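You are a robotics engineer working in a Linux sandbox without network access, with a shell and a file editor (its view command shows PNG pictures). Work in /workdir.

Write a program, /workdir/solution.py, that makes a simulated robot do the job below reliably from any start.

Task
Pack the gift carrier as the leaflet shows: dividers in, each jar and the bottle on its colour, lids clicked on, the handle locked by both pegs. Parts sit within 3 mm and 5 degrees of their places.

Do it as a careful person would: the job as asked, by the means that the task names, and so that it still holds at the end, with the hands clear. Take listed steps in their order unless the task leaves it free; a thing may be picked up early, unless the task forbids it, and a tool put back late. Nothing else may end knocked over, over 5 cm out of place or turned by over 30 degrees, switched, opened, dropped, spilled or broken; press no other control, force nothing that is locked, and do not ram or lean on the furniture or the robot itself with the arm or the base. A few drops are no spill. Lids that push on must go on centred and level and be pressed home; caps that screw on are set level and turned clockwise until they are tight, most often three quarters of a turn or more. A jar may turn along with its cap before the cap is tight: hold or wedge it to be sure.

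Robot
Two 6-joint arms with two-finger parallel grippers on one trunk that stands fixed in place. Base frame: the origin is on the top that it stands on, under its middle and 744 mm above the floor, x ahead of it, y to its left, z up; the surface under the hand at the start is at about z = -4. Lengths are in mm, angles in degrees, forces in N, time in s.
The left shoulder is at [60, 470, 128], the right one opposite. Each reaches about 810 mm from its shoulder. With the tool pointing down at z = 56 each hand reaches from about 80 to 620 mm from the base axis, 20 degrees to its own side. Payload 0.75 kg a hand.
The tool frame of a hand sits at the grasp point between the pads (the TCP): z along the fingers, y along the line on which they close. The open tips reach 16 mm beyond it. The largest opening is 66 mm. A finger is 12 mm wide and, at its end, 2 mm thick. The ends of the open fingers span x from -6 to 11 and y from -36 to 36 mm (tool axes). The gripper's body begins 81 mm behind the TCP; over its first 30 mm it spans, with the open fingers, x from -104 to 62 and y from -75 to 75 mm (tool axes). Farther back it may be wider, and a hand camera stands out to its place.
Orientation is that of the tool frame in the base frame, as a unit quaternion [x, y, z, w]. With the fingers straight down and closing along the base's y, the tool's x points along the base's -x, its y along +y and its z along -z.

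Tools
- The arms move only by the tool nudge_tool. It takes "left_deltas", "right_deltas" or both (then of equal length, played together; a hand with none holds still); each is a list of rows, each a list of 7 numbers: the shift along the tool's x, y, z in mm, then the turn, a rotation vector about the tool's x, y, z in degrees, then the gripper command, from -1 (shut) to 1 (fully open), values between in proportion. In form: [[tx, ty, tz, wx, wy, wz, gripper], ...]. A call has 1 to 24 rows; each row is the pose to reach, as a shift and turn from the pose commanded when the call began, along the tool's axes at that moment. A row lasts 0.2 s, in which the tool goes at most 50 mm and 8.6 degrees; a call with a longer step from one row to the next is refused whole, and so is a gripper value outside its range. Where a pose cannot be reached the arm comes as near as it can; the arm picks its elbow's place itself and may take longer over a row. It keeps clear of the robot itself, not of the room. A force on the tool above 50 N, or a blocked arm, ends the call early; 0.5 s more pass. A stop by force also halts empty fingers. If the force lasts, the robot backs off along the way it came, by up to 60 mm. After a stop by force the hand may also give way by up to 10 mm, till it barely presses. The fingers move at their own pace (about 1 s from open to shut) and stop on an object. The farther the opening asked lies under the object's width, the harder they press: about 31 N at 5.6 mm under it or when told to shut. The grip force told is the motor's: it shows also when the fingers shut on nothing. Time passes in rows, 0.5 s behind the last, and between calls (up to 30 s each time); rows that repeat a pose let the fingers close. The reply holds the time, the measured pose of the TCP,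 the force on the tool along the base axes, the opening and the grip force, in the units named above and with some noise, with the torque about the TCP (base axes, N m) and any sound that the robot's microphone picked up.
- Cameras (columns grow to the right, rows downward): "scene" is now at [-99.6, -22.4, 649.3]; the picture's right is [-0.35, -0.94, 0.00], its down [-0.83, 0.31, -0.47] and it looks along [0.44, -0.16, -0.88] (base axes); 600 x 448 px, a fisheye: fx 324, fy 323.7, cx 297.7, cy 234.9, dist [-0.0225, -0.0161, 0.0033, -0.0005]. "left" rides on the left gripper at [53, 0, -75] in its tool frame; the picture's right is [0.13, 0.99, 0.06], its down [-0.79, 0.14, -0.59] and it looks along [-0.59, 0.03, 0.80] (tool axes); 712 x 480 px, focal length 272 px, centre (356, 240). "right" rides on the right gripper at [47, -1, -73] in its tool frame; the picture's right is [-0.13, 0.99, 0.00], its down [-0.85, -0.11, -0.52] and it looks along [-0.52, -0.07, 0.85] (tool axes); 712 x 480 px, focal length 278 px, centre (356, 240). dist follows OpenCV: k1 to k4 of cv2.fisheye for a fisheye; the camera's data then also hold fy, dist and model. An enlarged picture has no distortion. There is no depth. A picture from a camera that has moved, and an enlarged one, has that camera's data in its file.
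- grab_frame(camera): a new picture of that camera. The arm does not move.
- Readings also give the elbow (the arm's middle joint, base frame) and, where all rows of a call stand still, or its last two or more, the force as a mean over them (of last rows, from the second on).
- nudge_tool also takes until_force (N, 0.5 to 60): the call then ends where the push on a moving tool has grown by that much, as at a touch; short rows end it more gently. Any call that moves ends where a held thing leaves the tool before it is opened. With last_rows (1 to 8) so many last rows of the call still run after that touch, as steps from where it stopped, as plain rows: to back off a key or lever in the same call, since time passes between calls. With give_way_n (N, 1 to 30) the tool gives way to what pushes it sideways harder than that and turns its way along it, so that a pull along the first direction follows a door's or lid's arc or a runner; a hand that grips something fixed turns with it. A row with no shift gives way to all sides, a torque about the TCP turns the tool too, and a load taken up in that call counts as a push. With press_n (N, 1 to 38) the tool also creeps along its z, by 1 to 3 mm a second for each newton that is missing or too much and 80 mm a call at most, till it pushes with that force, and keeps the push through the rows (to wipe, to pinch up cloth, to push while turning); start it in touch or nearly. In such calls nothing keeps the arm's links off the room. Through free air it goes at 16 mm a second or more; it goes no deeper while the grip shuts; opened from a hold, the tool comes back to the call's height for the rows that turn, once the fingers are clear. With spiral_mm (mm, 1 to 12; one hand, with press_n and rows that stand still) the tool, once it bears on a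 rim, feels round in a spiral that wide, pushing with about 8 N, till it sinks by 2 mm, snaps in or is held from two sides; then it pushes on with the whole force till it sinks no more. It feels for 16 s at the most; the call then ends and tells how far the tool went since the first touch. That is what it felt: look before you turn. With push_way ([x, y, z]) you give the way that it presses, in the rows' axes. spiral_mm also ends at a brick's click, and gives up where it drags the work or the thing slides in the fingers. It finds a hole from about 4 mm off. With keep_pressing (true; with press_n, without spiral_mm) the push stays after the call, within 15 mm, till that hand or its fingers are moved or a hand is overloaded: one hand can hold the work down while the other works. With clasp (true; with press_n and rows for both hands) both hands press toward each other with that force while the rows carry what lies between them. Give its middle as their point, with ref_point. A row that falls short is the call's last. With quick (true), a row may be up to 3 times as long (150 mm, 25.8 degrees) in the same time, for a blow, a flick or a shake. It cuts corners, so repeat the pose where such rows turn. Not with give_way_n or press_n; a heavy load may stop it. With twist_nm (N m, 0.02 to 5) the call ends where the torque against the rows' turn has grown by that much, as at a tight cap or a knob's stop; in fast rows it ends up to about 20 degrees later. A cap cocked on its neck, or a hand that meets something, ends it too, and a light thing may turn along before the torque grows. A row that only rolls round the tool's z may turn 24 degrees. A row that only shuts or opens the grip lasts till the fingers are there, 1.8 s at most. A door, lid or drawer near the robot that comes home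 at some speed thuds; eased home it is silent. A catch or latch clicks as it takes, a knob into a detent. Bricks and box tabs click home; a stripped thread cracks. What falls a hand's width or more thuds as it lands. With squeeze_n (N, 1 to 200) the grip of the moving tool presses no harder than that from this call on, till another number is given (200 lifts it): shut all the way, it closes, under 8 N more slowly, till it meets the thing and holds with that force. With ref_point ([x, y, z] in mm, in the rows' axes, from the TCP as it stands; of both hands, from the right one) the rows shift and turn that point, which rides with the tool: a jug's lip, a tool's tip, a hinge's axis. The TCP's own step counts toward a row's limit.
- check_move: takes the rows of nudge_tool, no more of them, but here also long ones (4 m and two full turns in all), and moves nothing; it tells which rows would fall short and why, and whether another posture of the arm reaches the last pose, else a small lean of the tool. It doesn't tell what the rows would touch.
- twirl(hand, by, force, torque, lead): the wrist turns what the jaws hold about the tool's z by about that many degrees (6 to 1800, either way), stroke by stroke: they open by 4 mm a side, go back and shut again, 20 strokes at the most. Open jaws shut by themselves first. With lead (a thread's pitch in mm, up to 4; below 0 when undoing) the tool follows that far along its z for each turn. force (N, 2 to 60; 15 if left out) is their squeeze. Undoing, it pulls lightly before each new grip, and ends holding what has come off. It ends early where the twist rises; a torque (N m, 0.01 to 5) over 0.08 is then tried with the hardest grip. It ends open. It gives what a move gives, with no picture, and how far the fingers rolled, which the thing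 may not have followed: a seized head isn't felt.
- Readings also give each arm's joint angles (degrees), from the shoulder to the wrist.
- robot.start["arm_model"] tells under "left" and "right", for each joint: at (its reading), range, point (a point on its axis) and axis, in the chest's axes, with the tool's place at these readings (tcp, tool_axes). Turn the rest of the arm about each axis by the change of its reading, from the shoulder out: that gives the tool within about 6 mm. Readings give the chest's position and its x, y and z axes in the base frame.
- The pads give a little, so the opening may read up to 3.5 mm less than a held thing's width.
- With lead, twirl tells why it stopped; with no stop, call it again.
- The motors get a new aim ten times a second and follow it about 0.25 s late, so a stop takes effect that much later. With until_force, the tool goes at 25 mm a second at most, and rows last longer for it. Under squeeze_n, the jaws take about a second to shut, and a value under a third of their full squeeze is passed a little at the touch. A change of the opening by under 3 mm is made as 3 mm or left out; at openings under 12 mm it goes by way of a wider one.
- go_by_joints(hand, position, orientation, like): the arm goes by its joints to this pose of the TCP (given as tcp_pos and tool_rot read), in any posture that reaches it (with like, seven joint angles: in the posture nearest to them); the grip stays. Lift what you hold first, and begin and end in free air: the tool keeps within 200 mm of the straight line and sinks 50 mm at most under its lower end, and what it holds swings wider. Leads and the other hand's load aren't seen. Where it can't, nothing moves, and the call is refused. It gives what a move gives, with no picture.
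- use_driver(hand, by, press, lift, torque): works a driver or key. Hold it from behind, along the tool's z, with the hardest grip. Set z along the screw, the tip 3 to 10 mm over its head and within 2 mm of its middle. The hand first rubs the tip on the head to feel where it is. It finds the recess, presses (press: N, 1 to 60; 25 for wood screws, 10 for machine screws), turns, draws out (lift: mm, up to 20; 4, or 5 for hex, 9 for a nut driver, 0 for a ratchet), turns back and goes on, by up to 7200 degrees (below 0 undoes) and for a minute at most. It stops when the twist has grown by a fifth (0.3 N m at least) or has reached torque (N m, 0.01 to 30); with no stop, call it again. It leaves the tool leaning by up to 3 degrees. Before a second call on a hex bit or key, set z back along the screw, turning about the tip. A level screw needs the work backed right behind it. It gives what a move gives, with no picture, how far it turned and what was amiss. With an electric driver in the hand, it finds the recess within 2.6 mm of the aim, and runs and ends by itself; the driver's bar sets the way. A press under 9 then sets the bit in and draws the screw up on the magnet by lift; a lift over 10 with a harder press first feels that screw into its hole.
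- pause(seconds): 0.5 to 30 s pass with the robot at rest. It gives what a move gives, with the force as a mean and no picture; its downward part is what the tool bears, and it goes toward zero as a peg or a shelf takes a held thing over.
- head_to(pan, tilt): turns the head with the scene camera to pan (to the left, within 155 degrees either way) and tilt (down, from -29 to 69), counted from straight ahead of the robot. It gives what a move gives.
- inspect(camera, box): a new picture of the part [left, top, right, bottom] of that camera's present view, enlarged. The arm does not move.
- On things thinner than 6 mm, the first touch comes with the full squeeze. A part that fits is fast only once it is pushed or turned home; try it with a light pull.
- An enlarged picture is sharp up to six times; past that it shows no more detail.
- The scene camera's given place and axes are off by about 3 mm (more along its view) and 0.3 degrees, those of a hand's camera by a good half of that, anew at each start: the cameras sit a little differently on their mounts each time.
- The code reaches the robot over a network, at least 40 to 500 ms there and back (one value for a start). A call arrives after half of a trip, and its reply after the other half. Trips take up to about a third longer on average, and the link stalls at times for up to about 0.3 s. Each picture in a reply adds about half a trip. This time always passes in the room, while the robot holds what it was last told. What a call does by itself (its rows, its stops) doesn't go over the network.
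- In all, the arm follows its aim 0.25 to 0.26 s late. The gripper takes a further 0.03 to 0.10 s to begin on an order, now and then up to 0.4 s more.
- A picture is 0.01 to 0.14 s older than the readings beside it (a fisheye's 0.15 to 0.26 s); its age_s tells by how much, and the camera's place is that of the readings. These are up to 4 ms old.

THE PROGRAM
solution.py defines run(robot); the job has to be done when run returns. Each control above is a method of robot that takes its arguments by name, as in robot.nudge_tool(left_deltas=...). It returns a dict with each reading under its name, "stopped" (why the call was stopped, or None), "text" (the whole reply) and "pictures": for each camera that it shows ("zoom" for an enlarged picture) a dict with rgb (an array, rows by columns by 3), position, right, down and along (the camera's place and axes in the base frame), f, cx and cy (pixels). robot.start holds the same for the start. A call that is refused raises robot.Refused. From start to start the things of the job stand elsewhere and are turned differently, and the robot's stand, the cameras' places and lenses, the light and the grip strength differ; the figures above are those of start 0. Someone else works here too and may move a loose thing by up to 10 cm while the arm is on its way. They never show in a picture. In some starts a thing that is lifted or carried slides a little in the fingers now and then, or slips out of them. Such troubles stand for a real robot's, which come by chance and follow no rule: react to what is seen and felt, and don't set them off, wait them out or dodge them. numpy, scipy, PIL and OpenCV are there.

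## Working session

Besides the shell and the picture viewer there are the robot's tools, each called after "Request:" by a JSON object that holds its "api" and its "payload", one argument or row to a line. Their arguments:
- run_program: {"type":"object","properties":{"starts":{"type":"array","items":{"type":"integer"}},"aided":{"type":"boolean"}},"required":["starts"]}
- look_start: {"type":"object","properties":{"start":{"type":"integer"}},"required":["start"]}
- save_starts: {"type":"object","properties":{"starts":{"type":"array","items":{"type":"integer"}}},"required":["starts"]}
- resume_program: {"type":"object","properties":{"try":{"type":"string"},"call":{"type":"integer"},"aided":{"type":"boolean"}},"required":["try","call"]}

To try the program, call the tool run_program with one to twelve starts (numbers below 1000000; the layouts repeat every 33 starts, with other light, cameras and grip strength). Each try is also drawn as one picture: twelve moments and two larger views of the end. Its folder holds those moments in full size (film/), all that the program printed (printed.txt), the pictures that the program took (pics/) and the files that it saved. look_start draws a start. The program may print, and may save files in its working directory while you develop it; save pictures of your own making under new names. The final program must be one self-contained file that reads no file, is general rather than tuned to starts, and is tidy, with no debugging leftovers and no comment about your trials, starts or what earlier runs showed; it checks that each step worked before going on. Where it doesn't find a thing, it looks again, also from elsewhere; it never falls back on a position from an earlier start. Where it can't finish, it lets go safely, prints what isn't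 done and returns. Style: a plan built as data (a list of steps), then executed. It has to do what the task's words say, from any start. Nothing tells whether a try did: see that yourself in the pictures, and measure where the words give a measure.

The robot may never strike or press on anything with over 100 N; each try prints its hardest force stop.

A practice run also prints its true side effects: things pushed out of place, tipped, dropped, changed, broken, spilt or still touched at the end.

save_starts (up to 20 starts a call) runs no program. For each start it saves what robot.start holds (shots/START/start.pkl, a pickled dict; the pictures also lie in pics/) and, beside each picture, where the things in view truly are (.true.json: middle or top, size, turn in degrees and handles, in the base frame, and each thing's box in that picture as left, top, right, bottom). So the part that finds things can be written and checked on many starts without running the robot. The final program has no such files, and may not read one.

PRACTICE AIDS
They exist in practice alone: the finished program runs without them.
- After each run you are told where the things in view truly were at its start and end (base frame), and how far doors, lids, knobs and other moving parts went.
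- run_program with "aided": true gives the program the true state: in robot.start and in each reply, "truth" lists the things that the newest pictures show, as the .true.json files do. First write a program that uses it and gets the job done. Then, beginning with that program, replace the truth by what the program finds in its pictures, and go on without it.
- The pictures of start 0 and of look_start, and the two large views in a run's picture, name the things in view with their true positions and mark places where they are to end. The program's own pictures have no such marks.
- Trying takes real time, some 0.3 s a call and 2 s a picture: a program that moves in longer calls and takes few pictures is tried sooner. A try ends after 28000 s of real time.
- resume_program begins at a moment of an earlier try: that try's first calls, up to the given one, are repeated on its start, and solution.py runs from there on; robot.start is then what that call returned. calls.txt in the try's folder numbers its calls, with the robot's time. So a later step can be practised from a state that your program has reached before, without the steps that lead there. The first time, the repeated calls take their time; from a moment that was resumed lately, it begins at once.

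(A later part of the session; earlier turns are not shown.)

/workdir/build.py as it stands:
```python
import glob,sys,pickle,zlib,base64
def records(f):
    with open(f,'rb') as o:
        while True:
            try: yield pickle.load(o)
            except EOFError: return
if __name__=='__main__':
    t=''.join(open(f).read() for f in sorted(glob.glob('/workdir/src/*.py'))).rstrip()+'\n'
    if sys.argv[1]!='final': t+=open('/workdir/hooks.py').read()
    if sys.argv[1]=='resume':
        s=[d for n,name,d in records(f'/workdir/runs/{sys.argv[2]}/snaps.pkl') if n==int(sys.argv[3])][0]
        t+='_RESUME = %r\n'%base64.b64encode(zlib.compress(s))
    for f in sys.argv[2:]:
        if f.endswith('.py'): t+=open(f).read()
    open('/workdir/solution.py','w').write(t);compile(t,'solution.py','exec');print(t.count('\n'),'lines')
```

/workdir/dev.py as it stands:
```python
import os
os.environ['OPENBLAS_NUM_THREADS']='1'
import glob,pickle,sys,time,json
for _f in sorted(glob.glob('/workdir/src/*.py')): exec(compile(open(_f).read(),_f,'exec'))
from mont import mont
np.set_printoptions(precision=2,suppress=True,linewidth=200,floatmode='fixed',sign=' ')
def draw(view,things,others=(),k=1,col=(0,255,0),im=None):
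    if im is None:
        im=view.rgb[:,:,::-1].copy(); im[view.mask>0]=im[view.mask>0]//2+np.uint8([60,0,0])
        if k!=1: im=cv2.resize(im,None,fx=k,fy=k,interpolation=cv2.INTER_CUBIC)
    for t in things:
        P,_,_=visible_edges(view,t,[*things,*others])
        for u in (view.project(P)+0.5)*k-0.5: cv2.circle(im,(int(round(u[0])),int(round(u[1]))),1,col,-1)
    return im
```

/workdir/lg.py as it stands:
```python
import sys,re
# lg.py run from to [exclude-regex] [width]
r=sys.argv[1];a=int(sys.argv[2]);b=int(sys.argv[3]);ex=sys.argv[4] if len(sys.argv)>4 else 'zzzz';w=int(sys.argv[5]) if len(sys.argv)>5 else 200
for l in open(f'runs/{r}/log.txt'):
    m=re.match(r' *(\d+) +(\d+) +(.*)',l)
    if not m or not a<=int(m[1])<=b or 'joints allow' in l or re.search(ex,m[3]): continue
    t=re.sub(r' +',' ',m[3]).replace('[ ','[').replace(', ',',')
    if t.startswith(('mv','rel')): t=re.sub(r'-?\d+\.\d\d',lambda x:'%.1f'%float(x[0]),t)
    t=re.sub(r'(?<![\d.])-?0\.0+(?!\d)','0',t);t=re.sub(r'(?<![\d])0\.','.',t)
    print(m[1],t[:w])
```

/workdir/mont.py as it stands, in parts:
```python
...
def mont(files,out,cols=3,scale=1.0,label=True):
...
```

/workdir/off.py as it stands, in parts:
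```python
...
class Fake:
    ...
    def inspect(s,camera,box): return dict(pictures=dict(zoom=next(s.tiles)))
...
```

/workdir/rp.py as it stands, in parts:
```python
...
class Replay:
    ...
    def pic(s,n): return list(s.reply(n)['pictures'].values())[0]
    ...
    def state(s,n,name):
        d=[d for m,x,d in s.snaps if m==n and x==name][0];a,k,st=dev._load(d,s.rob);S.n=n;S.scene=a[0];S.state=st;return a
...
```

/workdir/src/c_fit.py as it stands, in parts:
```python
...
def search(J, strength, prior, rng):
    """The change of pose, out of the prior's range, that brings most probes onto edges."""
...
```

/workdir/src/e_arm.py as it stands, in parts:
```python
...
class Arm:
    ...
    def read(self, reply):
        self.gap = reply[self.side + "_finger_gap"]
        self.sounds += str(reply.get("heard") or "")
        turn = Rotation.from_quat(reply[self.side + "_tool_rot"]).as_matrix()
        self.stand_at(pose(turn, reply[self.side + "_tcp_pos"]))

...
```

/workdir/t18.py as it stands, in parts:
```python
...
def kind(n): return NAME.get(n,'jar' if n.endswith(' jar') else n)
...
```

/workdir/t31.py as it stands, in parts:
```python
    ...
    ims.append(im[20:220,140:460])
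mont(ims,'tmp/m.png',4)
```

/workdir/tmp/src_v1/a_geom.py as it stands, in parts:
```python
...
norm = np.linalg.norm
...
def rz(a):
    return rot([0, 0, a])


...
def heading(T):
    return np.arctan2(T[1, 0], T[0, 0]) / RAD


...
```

```bash
cd /workdir && python3 lg.py 014_start2 195 211 'fit|watch' 120; echo; python3 lg.py 014_start7 274 292 'fit|watch' 120;  python3 lg.py 014_start7 300 425 'fit|watch|mv|fingers|locate|let_go' 120
```

```text
195 mv 2 [175.3 -362.7 83.2] miss [1.1 .4 .7] [0 .1 -.2] gap 58.1
196 mv 6 [175.3 -362.7 50.9] miss [-.4 .4 -.1] [.2 .2 .2] gap 58.1
197 fingers 0 45.2
198 mv 5 [174.5 -362.0 80.6] miss [-.5 -.1 -1.0] [-.1 -.1 -.3] gap 45.2
198 >stand_in right
199 mv 22 [172.6 -73.9 109.2] miss [-1.4 .2 .1] [.1 -.4 -.2] gap 45.2
201 rel [.9 1.4 50.0 -.4 -.8 -.5] pads [1.2 -.1 -1.4 -.5 -.3 -.1] fix [.6 .4 -.1 .1 -.1 .1]
202 mv 4 [172.4 -73.6 98.4] miss [1.8 -.8 -.2] [.1 0 -.4] gap 45.2
203 mv 5 [172.4 -73.6 89.4] miss [1.4 -1.2 -.1] [.1 .2 -.1] gap 45.2
205 rel [-.5 -1.4 29.6 -.3 -.5 -.1] pads [1.2 -.1 -1.3 -.5 -.9 -.1] fix [.1 .4 -.4 .1 -.2 .1]
206 mv 11 [172.9 -73.3 58.5] miss [.1 -.9 3.7] [-.1 .1 -.2] gap 45.2
207 mv 2 [172.9 -73.3 66.3] miss [.7 0 -.2] [.2 .1 -.1] gap 45.2
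208 mv 3 [172.8 -73.0 58.5] miss [.6 -.4 3.6] [.1 .2 -.2] gap 45.2
209 mv 2 [172.9 -73.3 66.3] miss [1.2 1.1 1.2] [.3 .1 -.3] gap 45.2
210 mv 4 [171.6 -74.2 58.5] miss [1.8 0 3.3] [.4 .2 0] gap 45.2
211 mv 2 [172.9 -73.3 66.0] miss [1.2 .2 .1] [.2 .2 -.1] gap 45.2

276 mv 2 [477.6 -199.8 70.7] miss [0 -.3 .8] [.1 .2 0] gap 53.0
277 mv 5 [477.6 -199.8 43.5] miss [-.3 -.5 1.0] [-.1 .1 .1] gap 53.0
278 fingers 0 39.4
279 mv 6 [477.2 -200.3 72.2] miss [-.5 -.2 -.6] [.1 -.3 -.1] gap 39.4
279 >stand_in right
280 mv 18 [298.9 51.8 94.6] miss [-.3 -.8 -.6] [0 0 -.1] gap 39.4
282 rel [-1.1 .6 42.8 -.3 .1 -.1] pads [-.3 -.2 -.4 .2 -.3 0] fix [.2 .3 -.7 0 0 0]
283 mv 3 [298.7 51.9 85.1] miss [0 -1.0 -1.7] [-.3 -.1 -.1] gap 39.4
284 mv 4 [298.7 51.9 76.1] miss [.3 .5 .1] [0 -.1 -.1] gap 39.4
286 rel [.3 .4 24.5 -.1 .1 0] pads [-.2 -.2 -.6 .1 -.2 0] fix [-.1 .4 -.8 .1 -.1 0]
287 mv 9 [299.0 52.1 49.5] miss [.7 2.1 2.7] [.4 -.3 .1] gap 39.4
288 mv 2 [299.0 52.1 56.5] miss [-.1 2.3 1.4] [.8 -.3 .2] gap 39.4
289 mv 3 [299.0 52.4 49.5] miss [.3 .8 2.6] [.7 -.4 .1] gap 39.4
290 mv 2 [299.0 52.1 56.6] miss [.1 .1 -1.3] [.2 -.3 -.1] gap 39.4
291 mv 3 [297.7 51.2 49.6] miss [1.2 1.9 2.7] [.5 -.6 .2] gap 39.4
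292 mv 2 [299.0 52.1 56.7] miss [0 1.6 -.6] [.3 -.5 .2] gap 39.4
302 SETBACK the jar does not go home
302 >recover
311 scene carrier@[269,-2,-9] leaflet@[522,-86,-9] handle@[404,129,-10] bottle@[455,-328,-9] lid@[123,-279,-9] lid@[233,-219
311 >put_aside right
311 >set_down right
314 rel [1.3 -.2 15.8 -.1 -.1 .1] pads [-.3 -.2 -.5 .1 .1 0] fix [0 0 0 0 0 0]
319 >search_table
319 >perform jar 5
319 >take right jar@[331,-206,-9] cost 5.4 tilt 12 seat q[44,7,120,0,43,-2]
327 >stand_in right
330 rel [-1.1 2.2 42.8 -.3 .2 .3] pads [-.2 -.2 -.8 .2 -.3 0] fix [.2 .2 -.3 0 .1 0]
334 rel [-.2 .4 25.2 .1 .1 0] pads [-.1 -.2 -1.0 .3 -.3 0] fix [0 .2 -.5 -.1 0 0]
350 SETBACK the jar does not go home
350 >recover
359 scene carrier@[269,-2,-9] leaflet@[522,-86,-9] handle@[404,129,-10] bottle@[455,-328,-9] lid@[123,-279,-9] lid@[233,-219
359 >put_aside right
359 >set_down right
362 rel [.7 .7 13.8 -.3 .5 0] pads [-.2 -.2 -.4 .1 .3 0] fix [0 0 0 0 0 0]
367 >search_table
367 >perform jar 5
367 >take right jar@[329,-209,-9] cost 5.4 tilt 12 seat q[44,6,121,0,43,-2]
374 >stand_in right
377 rel [.1 .8 43.5 -.2 -.2 -.1] pads [-.4 -.2 -.5 0 -.3 0] fix [.1 .2 -.2 -.1 0 0]
381 rel [.2 1.1 26.0 .1 0 .1] pads [-.4 -.3 -.7 0 -.4 0] fix [.1 .3 -.4 -.1 0 0]
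397 SETBACK the jar does not go home
397 >recover
406 scene carrier@[269,-2,-9] leaflet@[522,-86,-9] handle@[404,129,-10] bottle@[455,-328,-9] lid@[123,-279,-9] lid@[233,-219
406 >put_aside right
406 >set_down right
409 rel [-.1 .6 14.1 0 -.1 -.1] pads [-.4 -.2 -.6 0 -.4 0] fix [0 0 0 0 0 0]
414 >search_table
414 >perform jar 5
414 >take right jar@[331,-208,-9] cost 5.4 tilt 12 seat q[44,7,120,0,43,-2]
422 >stand_in right
425 rel [-.4 -.3 42.1 -.2 .1 .1] pads [-.7 -.2 -.2 .3 -.3 0] fix [.1 .1 -.4 0 0 0]
```

```bash
cd /workdir && cat > t33.py <<'EOF'
import sys,re
for run in sys.argv[1:]:
    L=open(f'runs/{run}/log.txt').read().split('\n');o=[];kind='';last=None;ph=''
    for l in L:
        m=re.search(r'>take (\w+) ([a-z ]+)@.*tilt (\d+)',l)
        if m: kind=m[2][:2]+m[1][0].upper()+m[3]
        if '>set_down' in l: kind+='(t)'
        m=re.search(r' mv .*miss \[(.*?)\]',l)
        if m: last=float(m[1].split()[2])
        if '>let_go' in l and not kind.startswith('li'): o.append('%s %.1f'%(kind,last-1))
        if 'snap' in l: ph='s'
        elif ph=='s' and m:
            f=re.search(r'push \[(.*?)\]',l);o.append('%s snap%s'%(kind,f[1].split()[2][1:-3] if f else 0));ph=''
    print(run,' | '.join(o))
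EOF
python3 t33.py 014_start0 014_start2 014_start5 014_start6 014_start7 014_start11; python3 lg.py 014_start7 636 663 'fit|watch' 130
```

```text
014_start0 loL0 0.7 | shL12 0.9 | shL24 -0.8 | jaR0 1.5 | jaR12 0.4 | jaR0 0.7 | jaR0 0.7 | jaR12 1.1 | boR0 1.0 | liR0 snap24 | liR0 snap30 | liR0 snap24 | liR12 snap12 | liR24 snap24 | haL12 -0.3 | peL12(t) 1.1
014_start2 loL0 -0.7 | shL12(t) 0.5 | shL0 0.2 | shL36 0.6 | jaR24(t) -0.8 | jaR0 1.4 | jaR12 1.1 | jaR0 -0.4 | jaR0 0.7 | jaR12 -0.3 | boR0 0.1 | liR0 snap12 | liR12 snap12 | liR12 snap12 | liR12 snap12 | liL36 snap12
014_start5 haL0(t) -0.2 | loL0 0.1 | shL12 0.6 | shL12 -2.5 | jaR12 1.5 | jaR12 1.7 | jaR24 0.6
014_start6 loL24 0.3 | shL12 -2.2 | shL24 -0.7 | jaR12 1.2 | jaR12 1.0 | jaR12 1.3 | jaL12 0.9 | jaR12 1.3 | jaR12 1.0
014_start7 loL0 -0.2 | shL12 -0.0 | shL24 -0.5 | jaR12 -0.4 | jaR0 1.4 | jaR12(t) 2.4 | jaR12 1.8 | jaR12 1.1 | jaR12(t) 2.1 | jaR12(t) 2.1 | jaR12(t) 2.5 | jaR12 1.5 | boR0 0.6 | liR0 snap35 | liL0 snap35 | jaL12 0.1 | liL0 snap24 | liR0 snap30
014_start11 haL0(t) 0.1 | loL12 0.1 | shL12 0.1 | shL12 0.2 | jaR0 1.1 | jaR12 0.3 | jaR24 0.3 | jaR0 1.0 | jaR24 0.5 | boR24 0.7 | liR0 snap24 | liL12 snap24 | liL24 snap24 | liR0 snap30 | liL36 snap30 | haL0 -0.1 | peL0(t) 0.3 | peR0(t) 0.5 | peR24(t) 0.8 | peR24(t) 0.7
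636 mv 2 [125.4 -269.7 27.8] miss [-.9 .3 .2] [-.2 .2 -.3] gap 53.0
637 mv 3 [125.4 -269.7 10.8] miss [-.8 .4 .2] [-.1 .2 -.2] gap 53.0
638 mv 1 [125.4 -269.7 10.8] miss [-.3 -.1 -.3] [-.1 0 .2] gap 53.0
639 fingers 0 40.1
640 mv 5 [125.2 -270.2 40.4] miss [-.8 -2.3 -.8] [.1 -.1 0] gap 40.1
640 >click_on right
642 mv 27 [292.2 54.2 89.5] miss [1.5 -1.3 -.3] [-.2 -.1 -.2] gap 40.1
644 rel [-1.0 -2.2 23.1 -5.0 -.2 -.1] pads [.1 -.4 -.8 .5 5.0 .1] fix [-.2 -.3 0 .1 0 -.1]
645 mv 4 [293.3 53.8 80.3] miss [-.9 .6 -1.0] [-.2 -.3 .3] gap 40.1
646 mv 1 [293.3 53.8 80.3] miss [.4 0 4.0] [.4 0 -.1] gap 40.1
647 mv 2 [293.3 53.8 80.3] miss [-.5 -.5 -.8] [.1 0 .2] gap 40.1
648 mv 1 [293.3 53.8 80.3] miss [-.3 .3 -.4] [0 0 .1] gap 40.1
649 mv 5 [293.3 53.8 71.3] miss [-.4 .3 -1.0] [.1 0 .3] gap 40.1
651 rel [.1 0 4.0 .2 0 .4] pads [.1 -.3 -1.0 .4 4.9 .1] fix [-.1 -.2 -.1 .1 -.1 -.1]
652 mv 2 [293.3 53.3 67.0] miss [0 1.3 2.9] [.4 -.1 .1] gap 40.1
653 mv 2 [293.3 53.4 74.1] miss [.1 1.5 -1.5] [.3 -.1 .1] gap 40.1
654 mv 2 [293.2 53.6 67.0] miss [1.2 1.7 2.0] [.4 -.7 .2] gap 40.1
655 mv 3 [293.3 53.3 66.5] miss [.8 2.0 2.1] [.4 -.6 .2] gap 40.1 push [0 0 -6.0]
656 mv 3 [293.3 53.3 66.5] miss [.9 1.3 2.1] [.6 -.5 0] gap 40.1 push [0 0 -12.0]
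657 mv 3 [293.3 53.3 66.5] miss [.8 1.1 2.0] [.7 -.3 .1] gap 40.1 push [0 0 -18.0]
658 mv 3 [293.3 53.3 66.5] miss [.4 .8 1.7] [.6 0 .1] gap 40.1 push [0 0 -24.0]
659 mv 3 [293.3 53.3 66.5] miss [-.1 .2 -1.4] [.1 .3 0] gap 40.1 push [0 0 -30.0]
660 mv 3 [293.3 53.3 66.5] miss [-2.2 -2.5 -15.2] [-1.1 1.1 .1] gap 39.1 push [0 0 -35.0]
661 mv 3 [293.3 53.3 66.5] miss [-2.3 -2.8 -16.7] [-1.1 1.2 .1] gap 39.4 push [0 0 -40.0]
662 mv 2 [291.0 50.6 49.9] miss [-.5 .5 .3] [.2 0 .1] gap 39.1
662 SETBACK the lid does not click
662 >recover
663 mv 12 [291.2 51.7 85.2] miss [-.2 .2 -1.9] [.1 -.2 .3] gap 39.1
```

```bash
cd /workdir && cat > t34.py <<'EOF'
# measured vs true offsets (world axes) of jars/pegs; truth relative to carrier
from rp import *
import re
E=[]
for run in sys.argv[2:]:
    R=Replay(run);o=[]
    for l in open(f'runs/{run}/log.txt'):
        m=re.match(r' *(\d+).*MEASURED (%s) (\S+) (\S+) \[(.*?)\] \[(.*?)\] seat \[(.*)\]'%sys.argv[1],l)
        if not m: continue
        n=int(m[1]);sc=R.state(n,'measure')[0];mm=np.array(m[5].split(),float);seat=np.array(m[7].split(','),float)
        tr=[t for j in(n,n-1) for t in R.R[j][2].get('truth') or []];c=[t for t in tr if t['name']=='gift carrier'][0];k=c['size'][0]/238
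        seat=np.round(seat/sc.scale/30)*30*k if m[2]!='peg' else np.sign(seat)*116.5*k
        ps=[((rz(-heading(sc.carrier.T))@(np.array(t['centre'])-c['centre']))[:2]-seat,t['tilt']) for t in tr if t['name'].endswith(m[2])]
        if not ps: continue
        p,tl=min(ps,key=lambda p:norm(p[0]))
        if norm(p)<15: o.append('%d:%.1f/%.1f'%(n,norm(mm[:2]),norm(p))+(' x%.1f a%s/%d'%(p[0]*np.sign(seat[0]),m[4],tl) if m[2] in('peg','handle') else ''));E.append([*(mm[:2]-p),norm(p)])
    print(run,'k %.3f/%.3f'%(sc.scale,k),' '.join(o))
E=np.array(E);print('err std',E.std(0),'mean',E.mean(0))
EOF
python3 t34.py 'jar|bottle' 014_start0 014_start2 014_start6 014_start7 014_start11; python3 t34.py 'peg|handle' 014_start0 014_start11
```

```text
Traceback (most recent call last):
  File "/workdir/t34.py", line 10, in <module>
    n=int(m[1]);sc=R.state(n,'measure')[0];mm=np.array(m[5].split(),float);seat=np.array(m[7].split(','),float)
                   ~~~~~~~^^^^^^^^^^^^^
  File "/workdir/rp.py", line 28, in state
    d=[d for m,x,d in s.snaps if m==n and x==name][0];a,k,st=dev._load(d,s.rob);S.n=n;S.scene=a[0];S.state=st;return a
      ~~~~~~~~~~~~~~~~~~~~~~~~~~~~~~~~~~~~~~~~~~~~^^^
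IndexError: list index out of range
Traceback (most recent call last):
  File "/workdir/t34.py", line 10, in <module>
    n=int(m[1]);sc=R.state(n,'measure')[0];mm=np.array(m[5].split(),float);seat=np.array(m[7].split(','),float)
                   ~~~~~~~^^^^^^^^^^^^^
  File "/workdir/rp.py", line 28, in state
    d=[d for m,x,d in s.snaps if m==n and x==name][0];a,k,st=dev._load(d,s.rob);S.n=n;S.scene=a[0];S.state=st;return a
      ~~~~~~~~~~~~~~~~~~~~~~~~~~~~~~~~~~~~~~~~~~~~^^^
IndexError: list index out of range
```

```bash
cd /workdir && sed -i "s/sc=R.state(n,'measure')\[0\]/sc=R.state(*[s[:2] for s in R.snaps if s[0]<=n][-1])[0]/" t34.py && python3 t34.py 'jar|bottle' 014_start0 014_start2 014_start6 014_start7 014_start11; python3 t34.py 'peg|handle' 014_start0 014_start11;  python3 lg.py 014_start0 520 547 'fit|watch' 130
```

```text
014_start0 k 0.978/0.979 154:1.7/2.2 178:1.2/0.6 208:0.7/1.1 228:0.9/1.2 250:1.5/1.1 272:1.2/1.4 306:1.0/0.9 340:0.7/0.6 370:0.2/0.4 398:0.2/0.4 430:0.9/0.4 433:1.2/0.9 433:0.9/0.6 433:0.4/0.4 433:0.3/0.4 433:0.8/0.3 433:1.2/1.4 547:1.2/0.9 547:0.8/1.4 547:0.5/0.9 547:0.4/0.7 547:0.6/0.7 547:0.9/0.6
014_start2 k 1.056/1.059 263:0.6/1.1 284:0.7/0.8 305:1.3/0.6 329:0.9/0.9 350:0.2/0.4 371:0.5/1.1 398:0.4/1.1 427:0.6/0.3 462:0.5/0.9 492:0.8/1.4
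014_start6 k 0.929/0.929 146:1.2/1.7 170:0.4/0.5 190:2.7/2.5 221:1.1/0.9 246:1.1/1.3 268:1.1/1.2
014_start7 k 0.924/0.924 152:1.3/1.8 172:0.6/0.5 252:0.3/0.3 272:0.5/1.1 435:1.6/1.2 458:1.1/2.2 492:0.5/1.6 531:2.4/1.8 565:0.7/1.6 598:0.4/0.3 632:0.9/1.1
014_start11 k 0.938/0.941 193:1.4/1.3 216:1.4/1.4 246:1.3/1.7 269:1.6/1.7 320:0.5/0.8 341:0.6/0.4 375:0.3/0.3 410:0.5/1.0 441:1.0/1.7 477:0.8/0.9 515:0.8/1.5 517:0.5/0.4 517:0.7/1.0 517:1.0/1.7 517:0.8/0.9 517:0.4/1.5 517:0.7/0.4
err std [ 0.49  0.43  0.53] mean [ 0.06 -0.27  1.02]
014_start0 k 0.978/0.979 457:0.7/0.0 x0.0 a0.9/0 500:1.1/2.1 x2.1 a2.7/4 503:1.4/2.1 x2.1 a3.3/4 534:1.2/2.1 x2.1 a2.9/4 538:1.3/2.3 x2.1 a2.3/4 542:1.4/2.1 x2.1 a2.5/4 545:1.4/2.1 x2.1 a2.5/4 547:0.2/1.4 x0.0 a2.2/0 547:1.5/1.4 x1.1 a3.5/4 547:1.4/2.1 x2.1 a2.7/4
014_start11 k 0.938/0.941 540:0.6/0.0 x0.0 a1.5/0 612:1.7/1.7 x1.7 a5.1/4 616:1.7/1.7 x1.7 a5.3/4 620:1.7/1.7 x1.7 a4.9/4 623:1.6/1.7 x1.7 a5.6/4 683:1.6/1.9 x1.7 a4.9/4 687:1.6/1.9 x1.7 a5.1/4 691:1.6/1.9 x1.7 a5.1/4 694:1.3/2.0 x1.7 a5.7/4 752:1.6/2.1 x1.9 a5.3/4 756:1.6/2.1 x1.9 a5.2/4 760:1.6/1.2 x1.0 a5.3/4 763:1.5/1.2 x1.0 a6.1/4
err std [ 0.55  0.60  0.61] mean [-0.12  0.62  1.70]
520 mv 3 [222.0 136.6 34.8] miss [.6 .3 .4] [0 -.1 .1] gap 14.4
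521 mv 3 [221.7 130.6 34.8] miss [.3 1.0 -.7] [0 .1 .1] gap 14.4
522 mv 1 [221.7 130.6 34.8] miss [.3 -.3 .1] [0 .1 .1] gap 14.4
523 mv 5 [221.2 121.6 34.8] miss [-.1 .1 .3] [-.2 0 0] gap 14.4
525 rel [-15.1 .2 .3 .1 -.1 0] pads [-.3 0 1.1 -.2 -.5 -.3] fix [.1 -.4 .5 0 .1 .1]
526 mv 4 [220.8 111.2 34.8] miss [-.7 .6 .1] [0 .1 .1] gap 14.4
527 mv 2 [220.1 111.8 34.9] miss [-.1 0 0] [0 0 0] gap 14.4
528 fingers 22.6 22.6
529 mv 4 [221.9 132.7 36.8] miss [-.8 .9 -.2] [.2 0 0] gap 22.6
530 fingers 0 0
531 mv 8 [221.1 118.3 36.8] miss [1.9 2.0 -1.5] [.4 0 .3] gap 0
532 mv 3 [221.9 132.7 36.8] miss [.7 -1.7 -.5] [.2 -.1 .2] gap 0
534 >measure peg@[220,93,15] left
534 MEASURED peg 1.7 2.9 [1.18 .40 -1.09] [.58 -2.73 .93] seat [114,0]
535 mv 9 [221.2 115.9 36.8] miss [1.8 2.7 -1.6] [.4 -.2 .4] gap 0
536 mv 3 [222.1 131.8 36.8] miss [-1.1 -.5 -.8] [.1 .2 .1] gap 0
538 >measure peg@[220,91,15] left
538 MEASURED peg 1.8 2.3 [1.24 .48 -1.15] [.53 -2.22 .48] seat [114,0]
539 mv 10 [221.0 112.2 36.8] miss [1.9 2.6 -1.7] [.4 .1 .5] gap 0
540 mv 3 [221.9 130.1 36.8] miss [-.1 -1.0 -.6] [.3 -.1 .2] gap 0
542 >measure peg@[219,88,15] left
542 MEASURED peg 1.7 2.5 [1.30 .49 -.91] [.66 -2.30 .63] seat [114,0]
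543 mv 5 [221.7 129.8 62.5] miss [-.3 .4 -1.1] [-.3 .2 -.2] gap 0
545 >measure peg@[219,87,14] left
545 MEASURED peg 1.5 2.5 [1.26 .62 -.54] [.32 -2.37 .62] seat [114,0]
545 >review last check
546 mv 23 [330.0 440.0 280.0] miss [.7 -1.2 -2.6] [0 .2 -.4] gap 0
547 >measure long divider@[214,-28,3]
547 MEASURED long divider 2.7 1.5 [-.20 -.92 -2.57] [1.04 .96 -.44] seat [0,0]
547 >measure short divider@[212,-60,5]
547 MEASURED short divider 1.7 3.9 [-1.66 -.19 -.12] [3.77 -1.07 -.08] seat [-29,0]
547 >measure short divider@[214,3,5]
547 MEASURED short divider .8 1.9 [.64 -.29 -.32] [-1.81 -.58 -.19] seat [29,0]
547 >measure jar@[182,-86,5]
547 MEASURED jar 1.2 0 [-1.01 -.58 -.10] [.01 .02 0] seat [-59,29]
547 >measure jar@[185,-27,5]
547 MEASURED jar .8 0 [-.36 -.66 -.08] [.01 0 0] seat [0,29]
547 >measure jar@[187,32,5]
547 MEASURED jar .5 0 [.41 -.23 -.10] [.01 .01 0] seat [59,29]
547 >measure jar@[240,-89,5]
547 MEASURED jar .4 0 [-.27 -.27 -.08] [0 0 0] seat [-59,-29]
547 >measure jar@[246,28,5]
547 MEASURED jar .6 0 [-.45 -.34 -.08] [0 -.01 0] seat [59,-29]
547 >measure bottle@[242,-31,5]
547 MEASURED bottle .9 0 [-.73 .48 -.03] [-.02 -.01 0] seat [0,-29]
547 >measure handle@[213,-28,2]
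547 MEASURED handle 2.2 2.2 [.18 -.14 -2.21] [2.22 -.02 .13] seat [0,0]
547 >measure peg@[208,-143,15]
547 MEASURED peg 1.5 3.5 [-1.40 -.38 -.48] [-.37 -3.42 -.57] seat [-114,0]
547 >measure peg@[219,86,15]
547 MEASURED peg 1.5 2.7 [1.25 .68 -.47] [.37 -2.64 .60] seat [114,0]
```

```bash
cd /workdir && cat > t35.py <<'EOF'
from rp import *
for run,ns in(('013_start4',(2,12,16,22,24)),('014_start0',(547,))):
    R=Replay(run)
    for n in ns:
        tr=R.R[n][2].get('truth') or []
        P=[t for t in tr if 'peg' in t['name']]
        print(run,n,[(t['centre'],t['tilt'],t['size']) for t in P], norm(np.subtract(P[0]['centre'],P[1]['centre']))/2/(tr[0]['size'][0]/238) if len(P)==2 else '')
ims=[]
R=Replay('013_start4');ims+=[R.pic(24)['rgb'][:,:,::-1]]
R=Replay('014_start0');ims+=[R.pic(n)['rgb'][:,:,::-1] for n in(547,545,503)]
mont(ims,'tmp/m.png',2,.9)
EOF
python3 t35.py
```

```text
013_start4 2 [([292.0, 145.0, 23.0], 4, [38.0, 16.0, 16.0]), ([285.0, -93.0, 23.0], 4, [38.0, 16.0, 16.0])] 119.05145946186464
013_start4 12 [([292.0, 143.0, 23.0], 0, [38.0, 16.0, 16.0]), ([285.0, -92.0, 23.0], 0, [38.0, 16.0, 16.0])] 117.55211610175293
013_start4 16 [([292.0, 143.0, 23.0], 0, [38.0, 16.0, 16.0]), ([285.0, -92.0, 23.0], 0, [38.0, 16.0, 16.0])] 117.55211610175293
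013_start4 22 [([292.0, 143.0, 23.0], 0, [38.0, 16.0, 16.0]), ([285.0, -92.0, 23.0], 0, [38.0, 16.0, 16.0])] 117.55211610175293
013_start4 24 [([292.0, 143.0, 23.0], 0, [38.0, 16.0, 16.0]), ([285.0, -92.0, 23.0], 0, [38.0, 16.0, 16.0])] 117.55211610175293
014_start0 547 [([207.0, -143.0, 23.0], 4, [38.0, 16.0, 16.0]), ([218.0, 88.0, 23.0], 4, [38.0, 16.0, 16.0])] 118.1122275471755
```

```bash
cd /workdir && tail -3 runs/013_start4/calls.txt | cut -c1-200; cat > solution.py <<'EOF'
def run(robot):
    robot.nudge_tool(left_deltas=[[0,0,-3*i,0,0,0,-1] for i in range(1,8)],right_deltas=[[0,0,-3*i,0,0,0,-1] for i in range(1,8)])
    robot.pause(seconds=2)
    r=robot.inspect(camera="scene",box=[200,130,340,220])
    print([(t['centre'],t['tilt']) for t in r['truth'] if 'peg' in t['name']])
    raise SystemExit
EOF
```

```text
496 864.1 s inspect
497 866.6 s nudge_tool
498 866.9 s inspect
```

View /workdir/tmp/m.png

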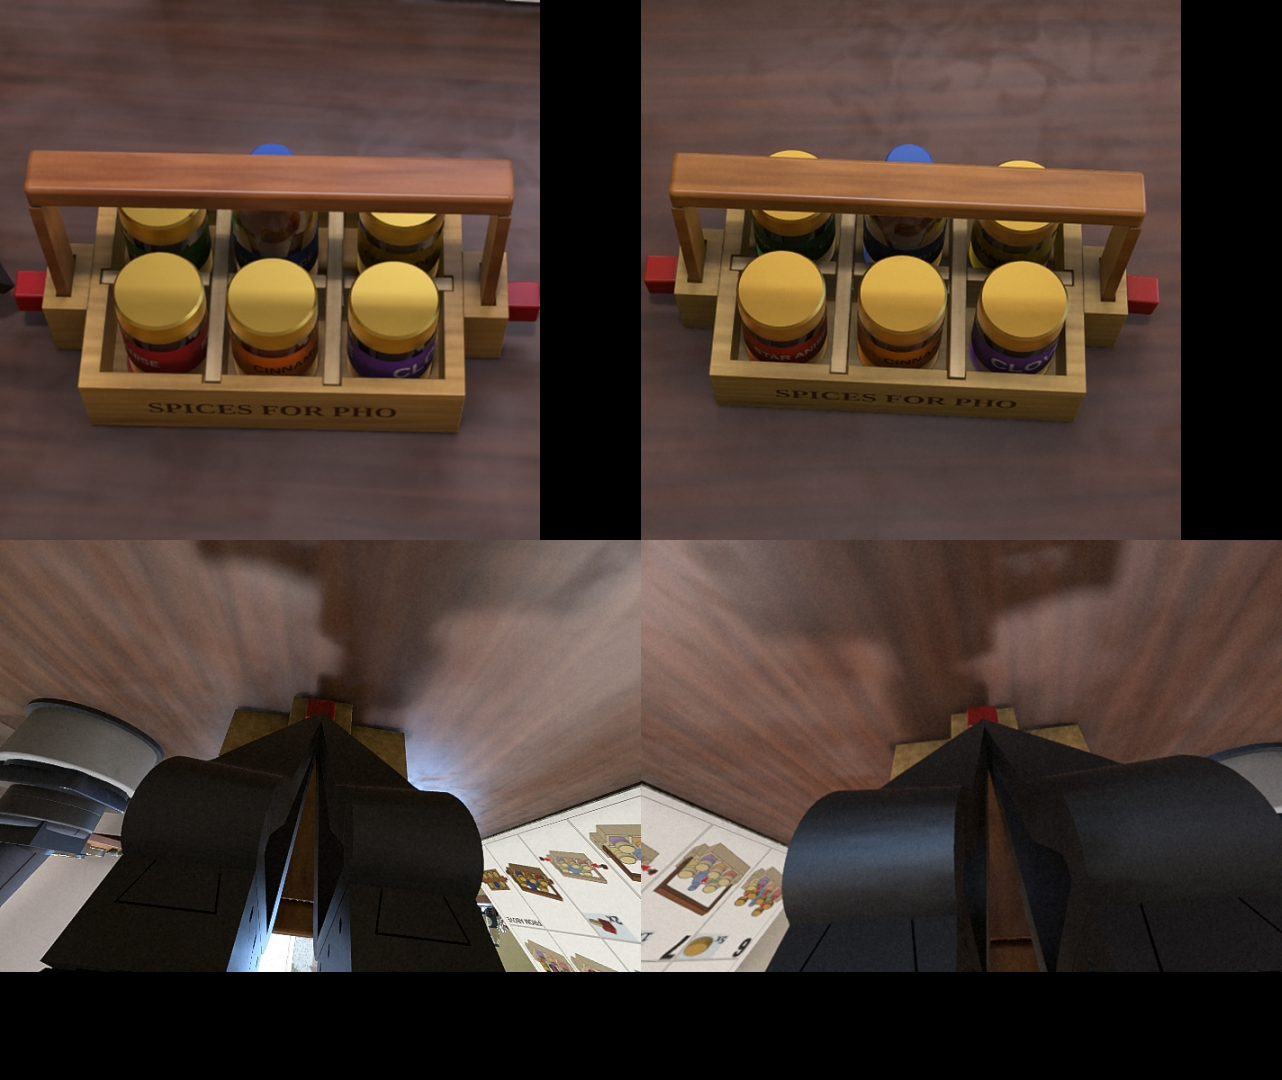

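Request:
{"api": "resume_program", "payload": {
  "try": "013_start4",
  "call": 498,
  "aided": true
}}

```text
start 4: the program ran to its end; ended at 873 s after 3 calls; force stops 0; side effects: the hand isn't clear of gift peg; picture: runs/015_start4/film.png
truly, at the start (base frame, mm): gift carrier middle [291.0, 27.0, 18.0], turned -92.0 degrees; long divider middle [236.0, 257.0, 17.0], turned 108.0 degrees; short divider middle [198.0, 245.0, 17.0], turned 108.0 degrees; short divider middle [160.0, 232.0, 17.0], turned 108.0 degrees; star anise jar middle [387.0, -262.0, 27.0], turned 162.0 degrees; cinnamon jar middle [363.0, -155.0, 27.0], turned -86.0 degrees; clove jar middle [444.0, -361.0, 27.0], turned -59.0 degrees; cardamom jar middle [449.0, -186.0, 27.0], turned 42.0 degrees; coriander jar middle [271.0, -283.0, 27.0], turned -94.0 degrees; fish sauce bottle middle [212.0, -359.0, 43.0], turned -12.0 degrees; carrying handle middle [396.0, 200.0, 59.0], turned -83.0 degrees; locking peg middle [443.0, -76.0, 4.0], turned 61.0 degrees; locking peg middle [192.0, -188.0, 4.0], turned 102.0 degrees; jar lid middle [112.0, -66.0, 3.0], turned -55.0 degrees; jar lid middle [472.0, 386.0, 3.0], turned -91.0 degrees; jar lid middle [83.0, -296.0, 3.0], turned 173.0 degrees
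truly, at the end (base frame, mm): gift carrier middle [288.0, 26.0, 18.0], turned -92.0 degrees; long divider middle [288.0, 25.0, 23.0], turned 88.0 degrees; short divider middle [287.0, -4.0, 23.0], turned -2.0 degrees; short divider middle [290.0, 55.0, 23.0], turned 178.0 degrees; star anise jar middle [262.0, 82.0, 37.0], turned -154.0 degrees; cinnamon jar middle [259.0, 27.0, 37.0], turned -57.0 degrees; clove jar middle [257.0, -33.0, 37.0], turned -30.0 degrees; cardamom jar middle [320.0, 84.0, 37.0], turned 42.0 degrees; coriander jar middle [319.0, -39.0, 37.0], turned -89.0 degrees; fish sauce bottle middle [317.0, 26.0, 53.0], turned -88.0 degrees; carrying handle middle [288.0, 26.0, 67.0], turned -92.0 degrees; locking peg middle [292.0, 144.0, 23.0], turned 88.0 degrees; locking peg middle [285.0, -93.0, 23.0], turned -92.0 degrees; jar lid middle [257.0, -33.0, 65.0], turned -71.0 degrees; jar lid middle [259.0, 27.0, 65.0], turned -122.0 degrees; jar lid middle [319.0, -39.0, 65.0], turned 79.0 degrees
[([292.0, 144.0, 23.0], 4), ([285.0, -93.0, 23.0], 4)]
```

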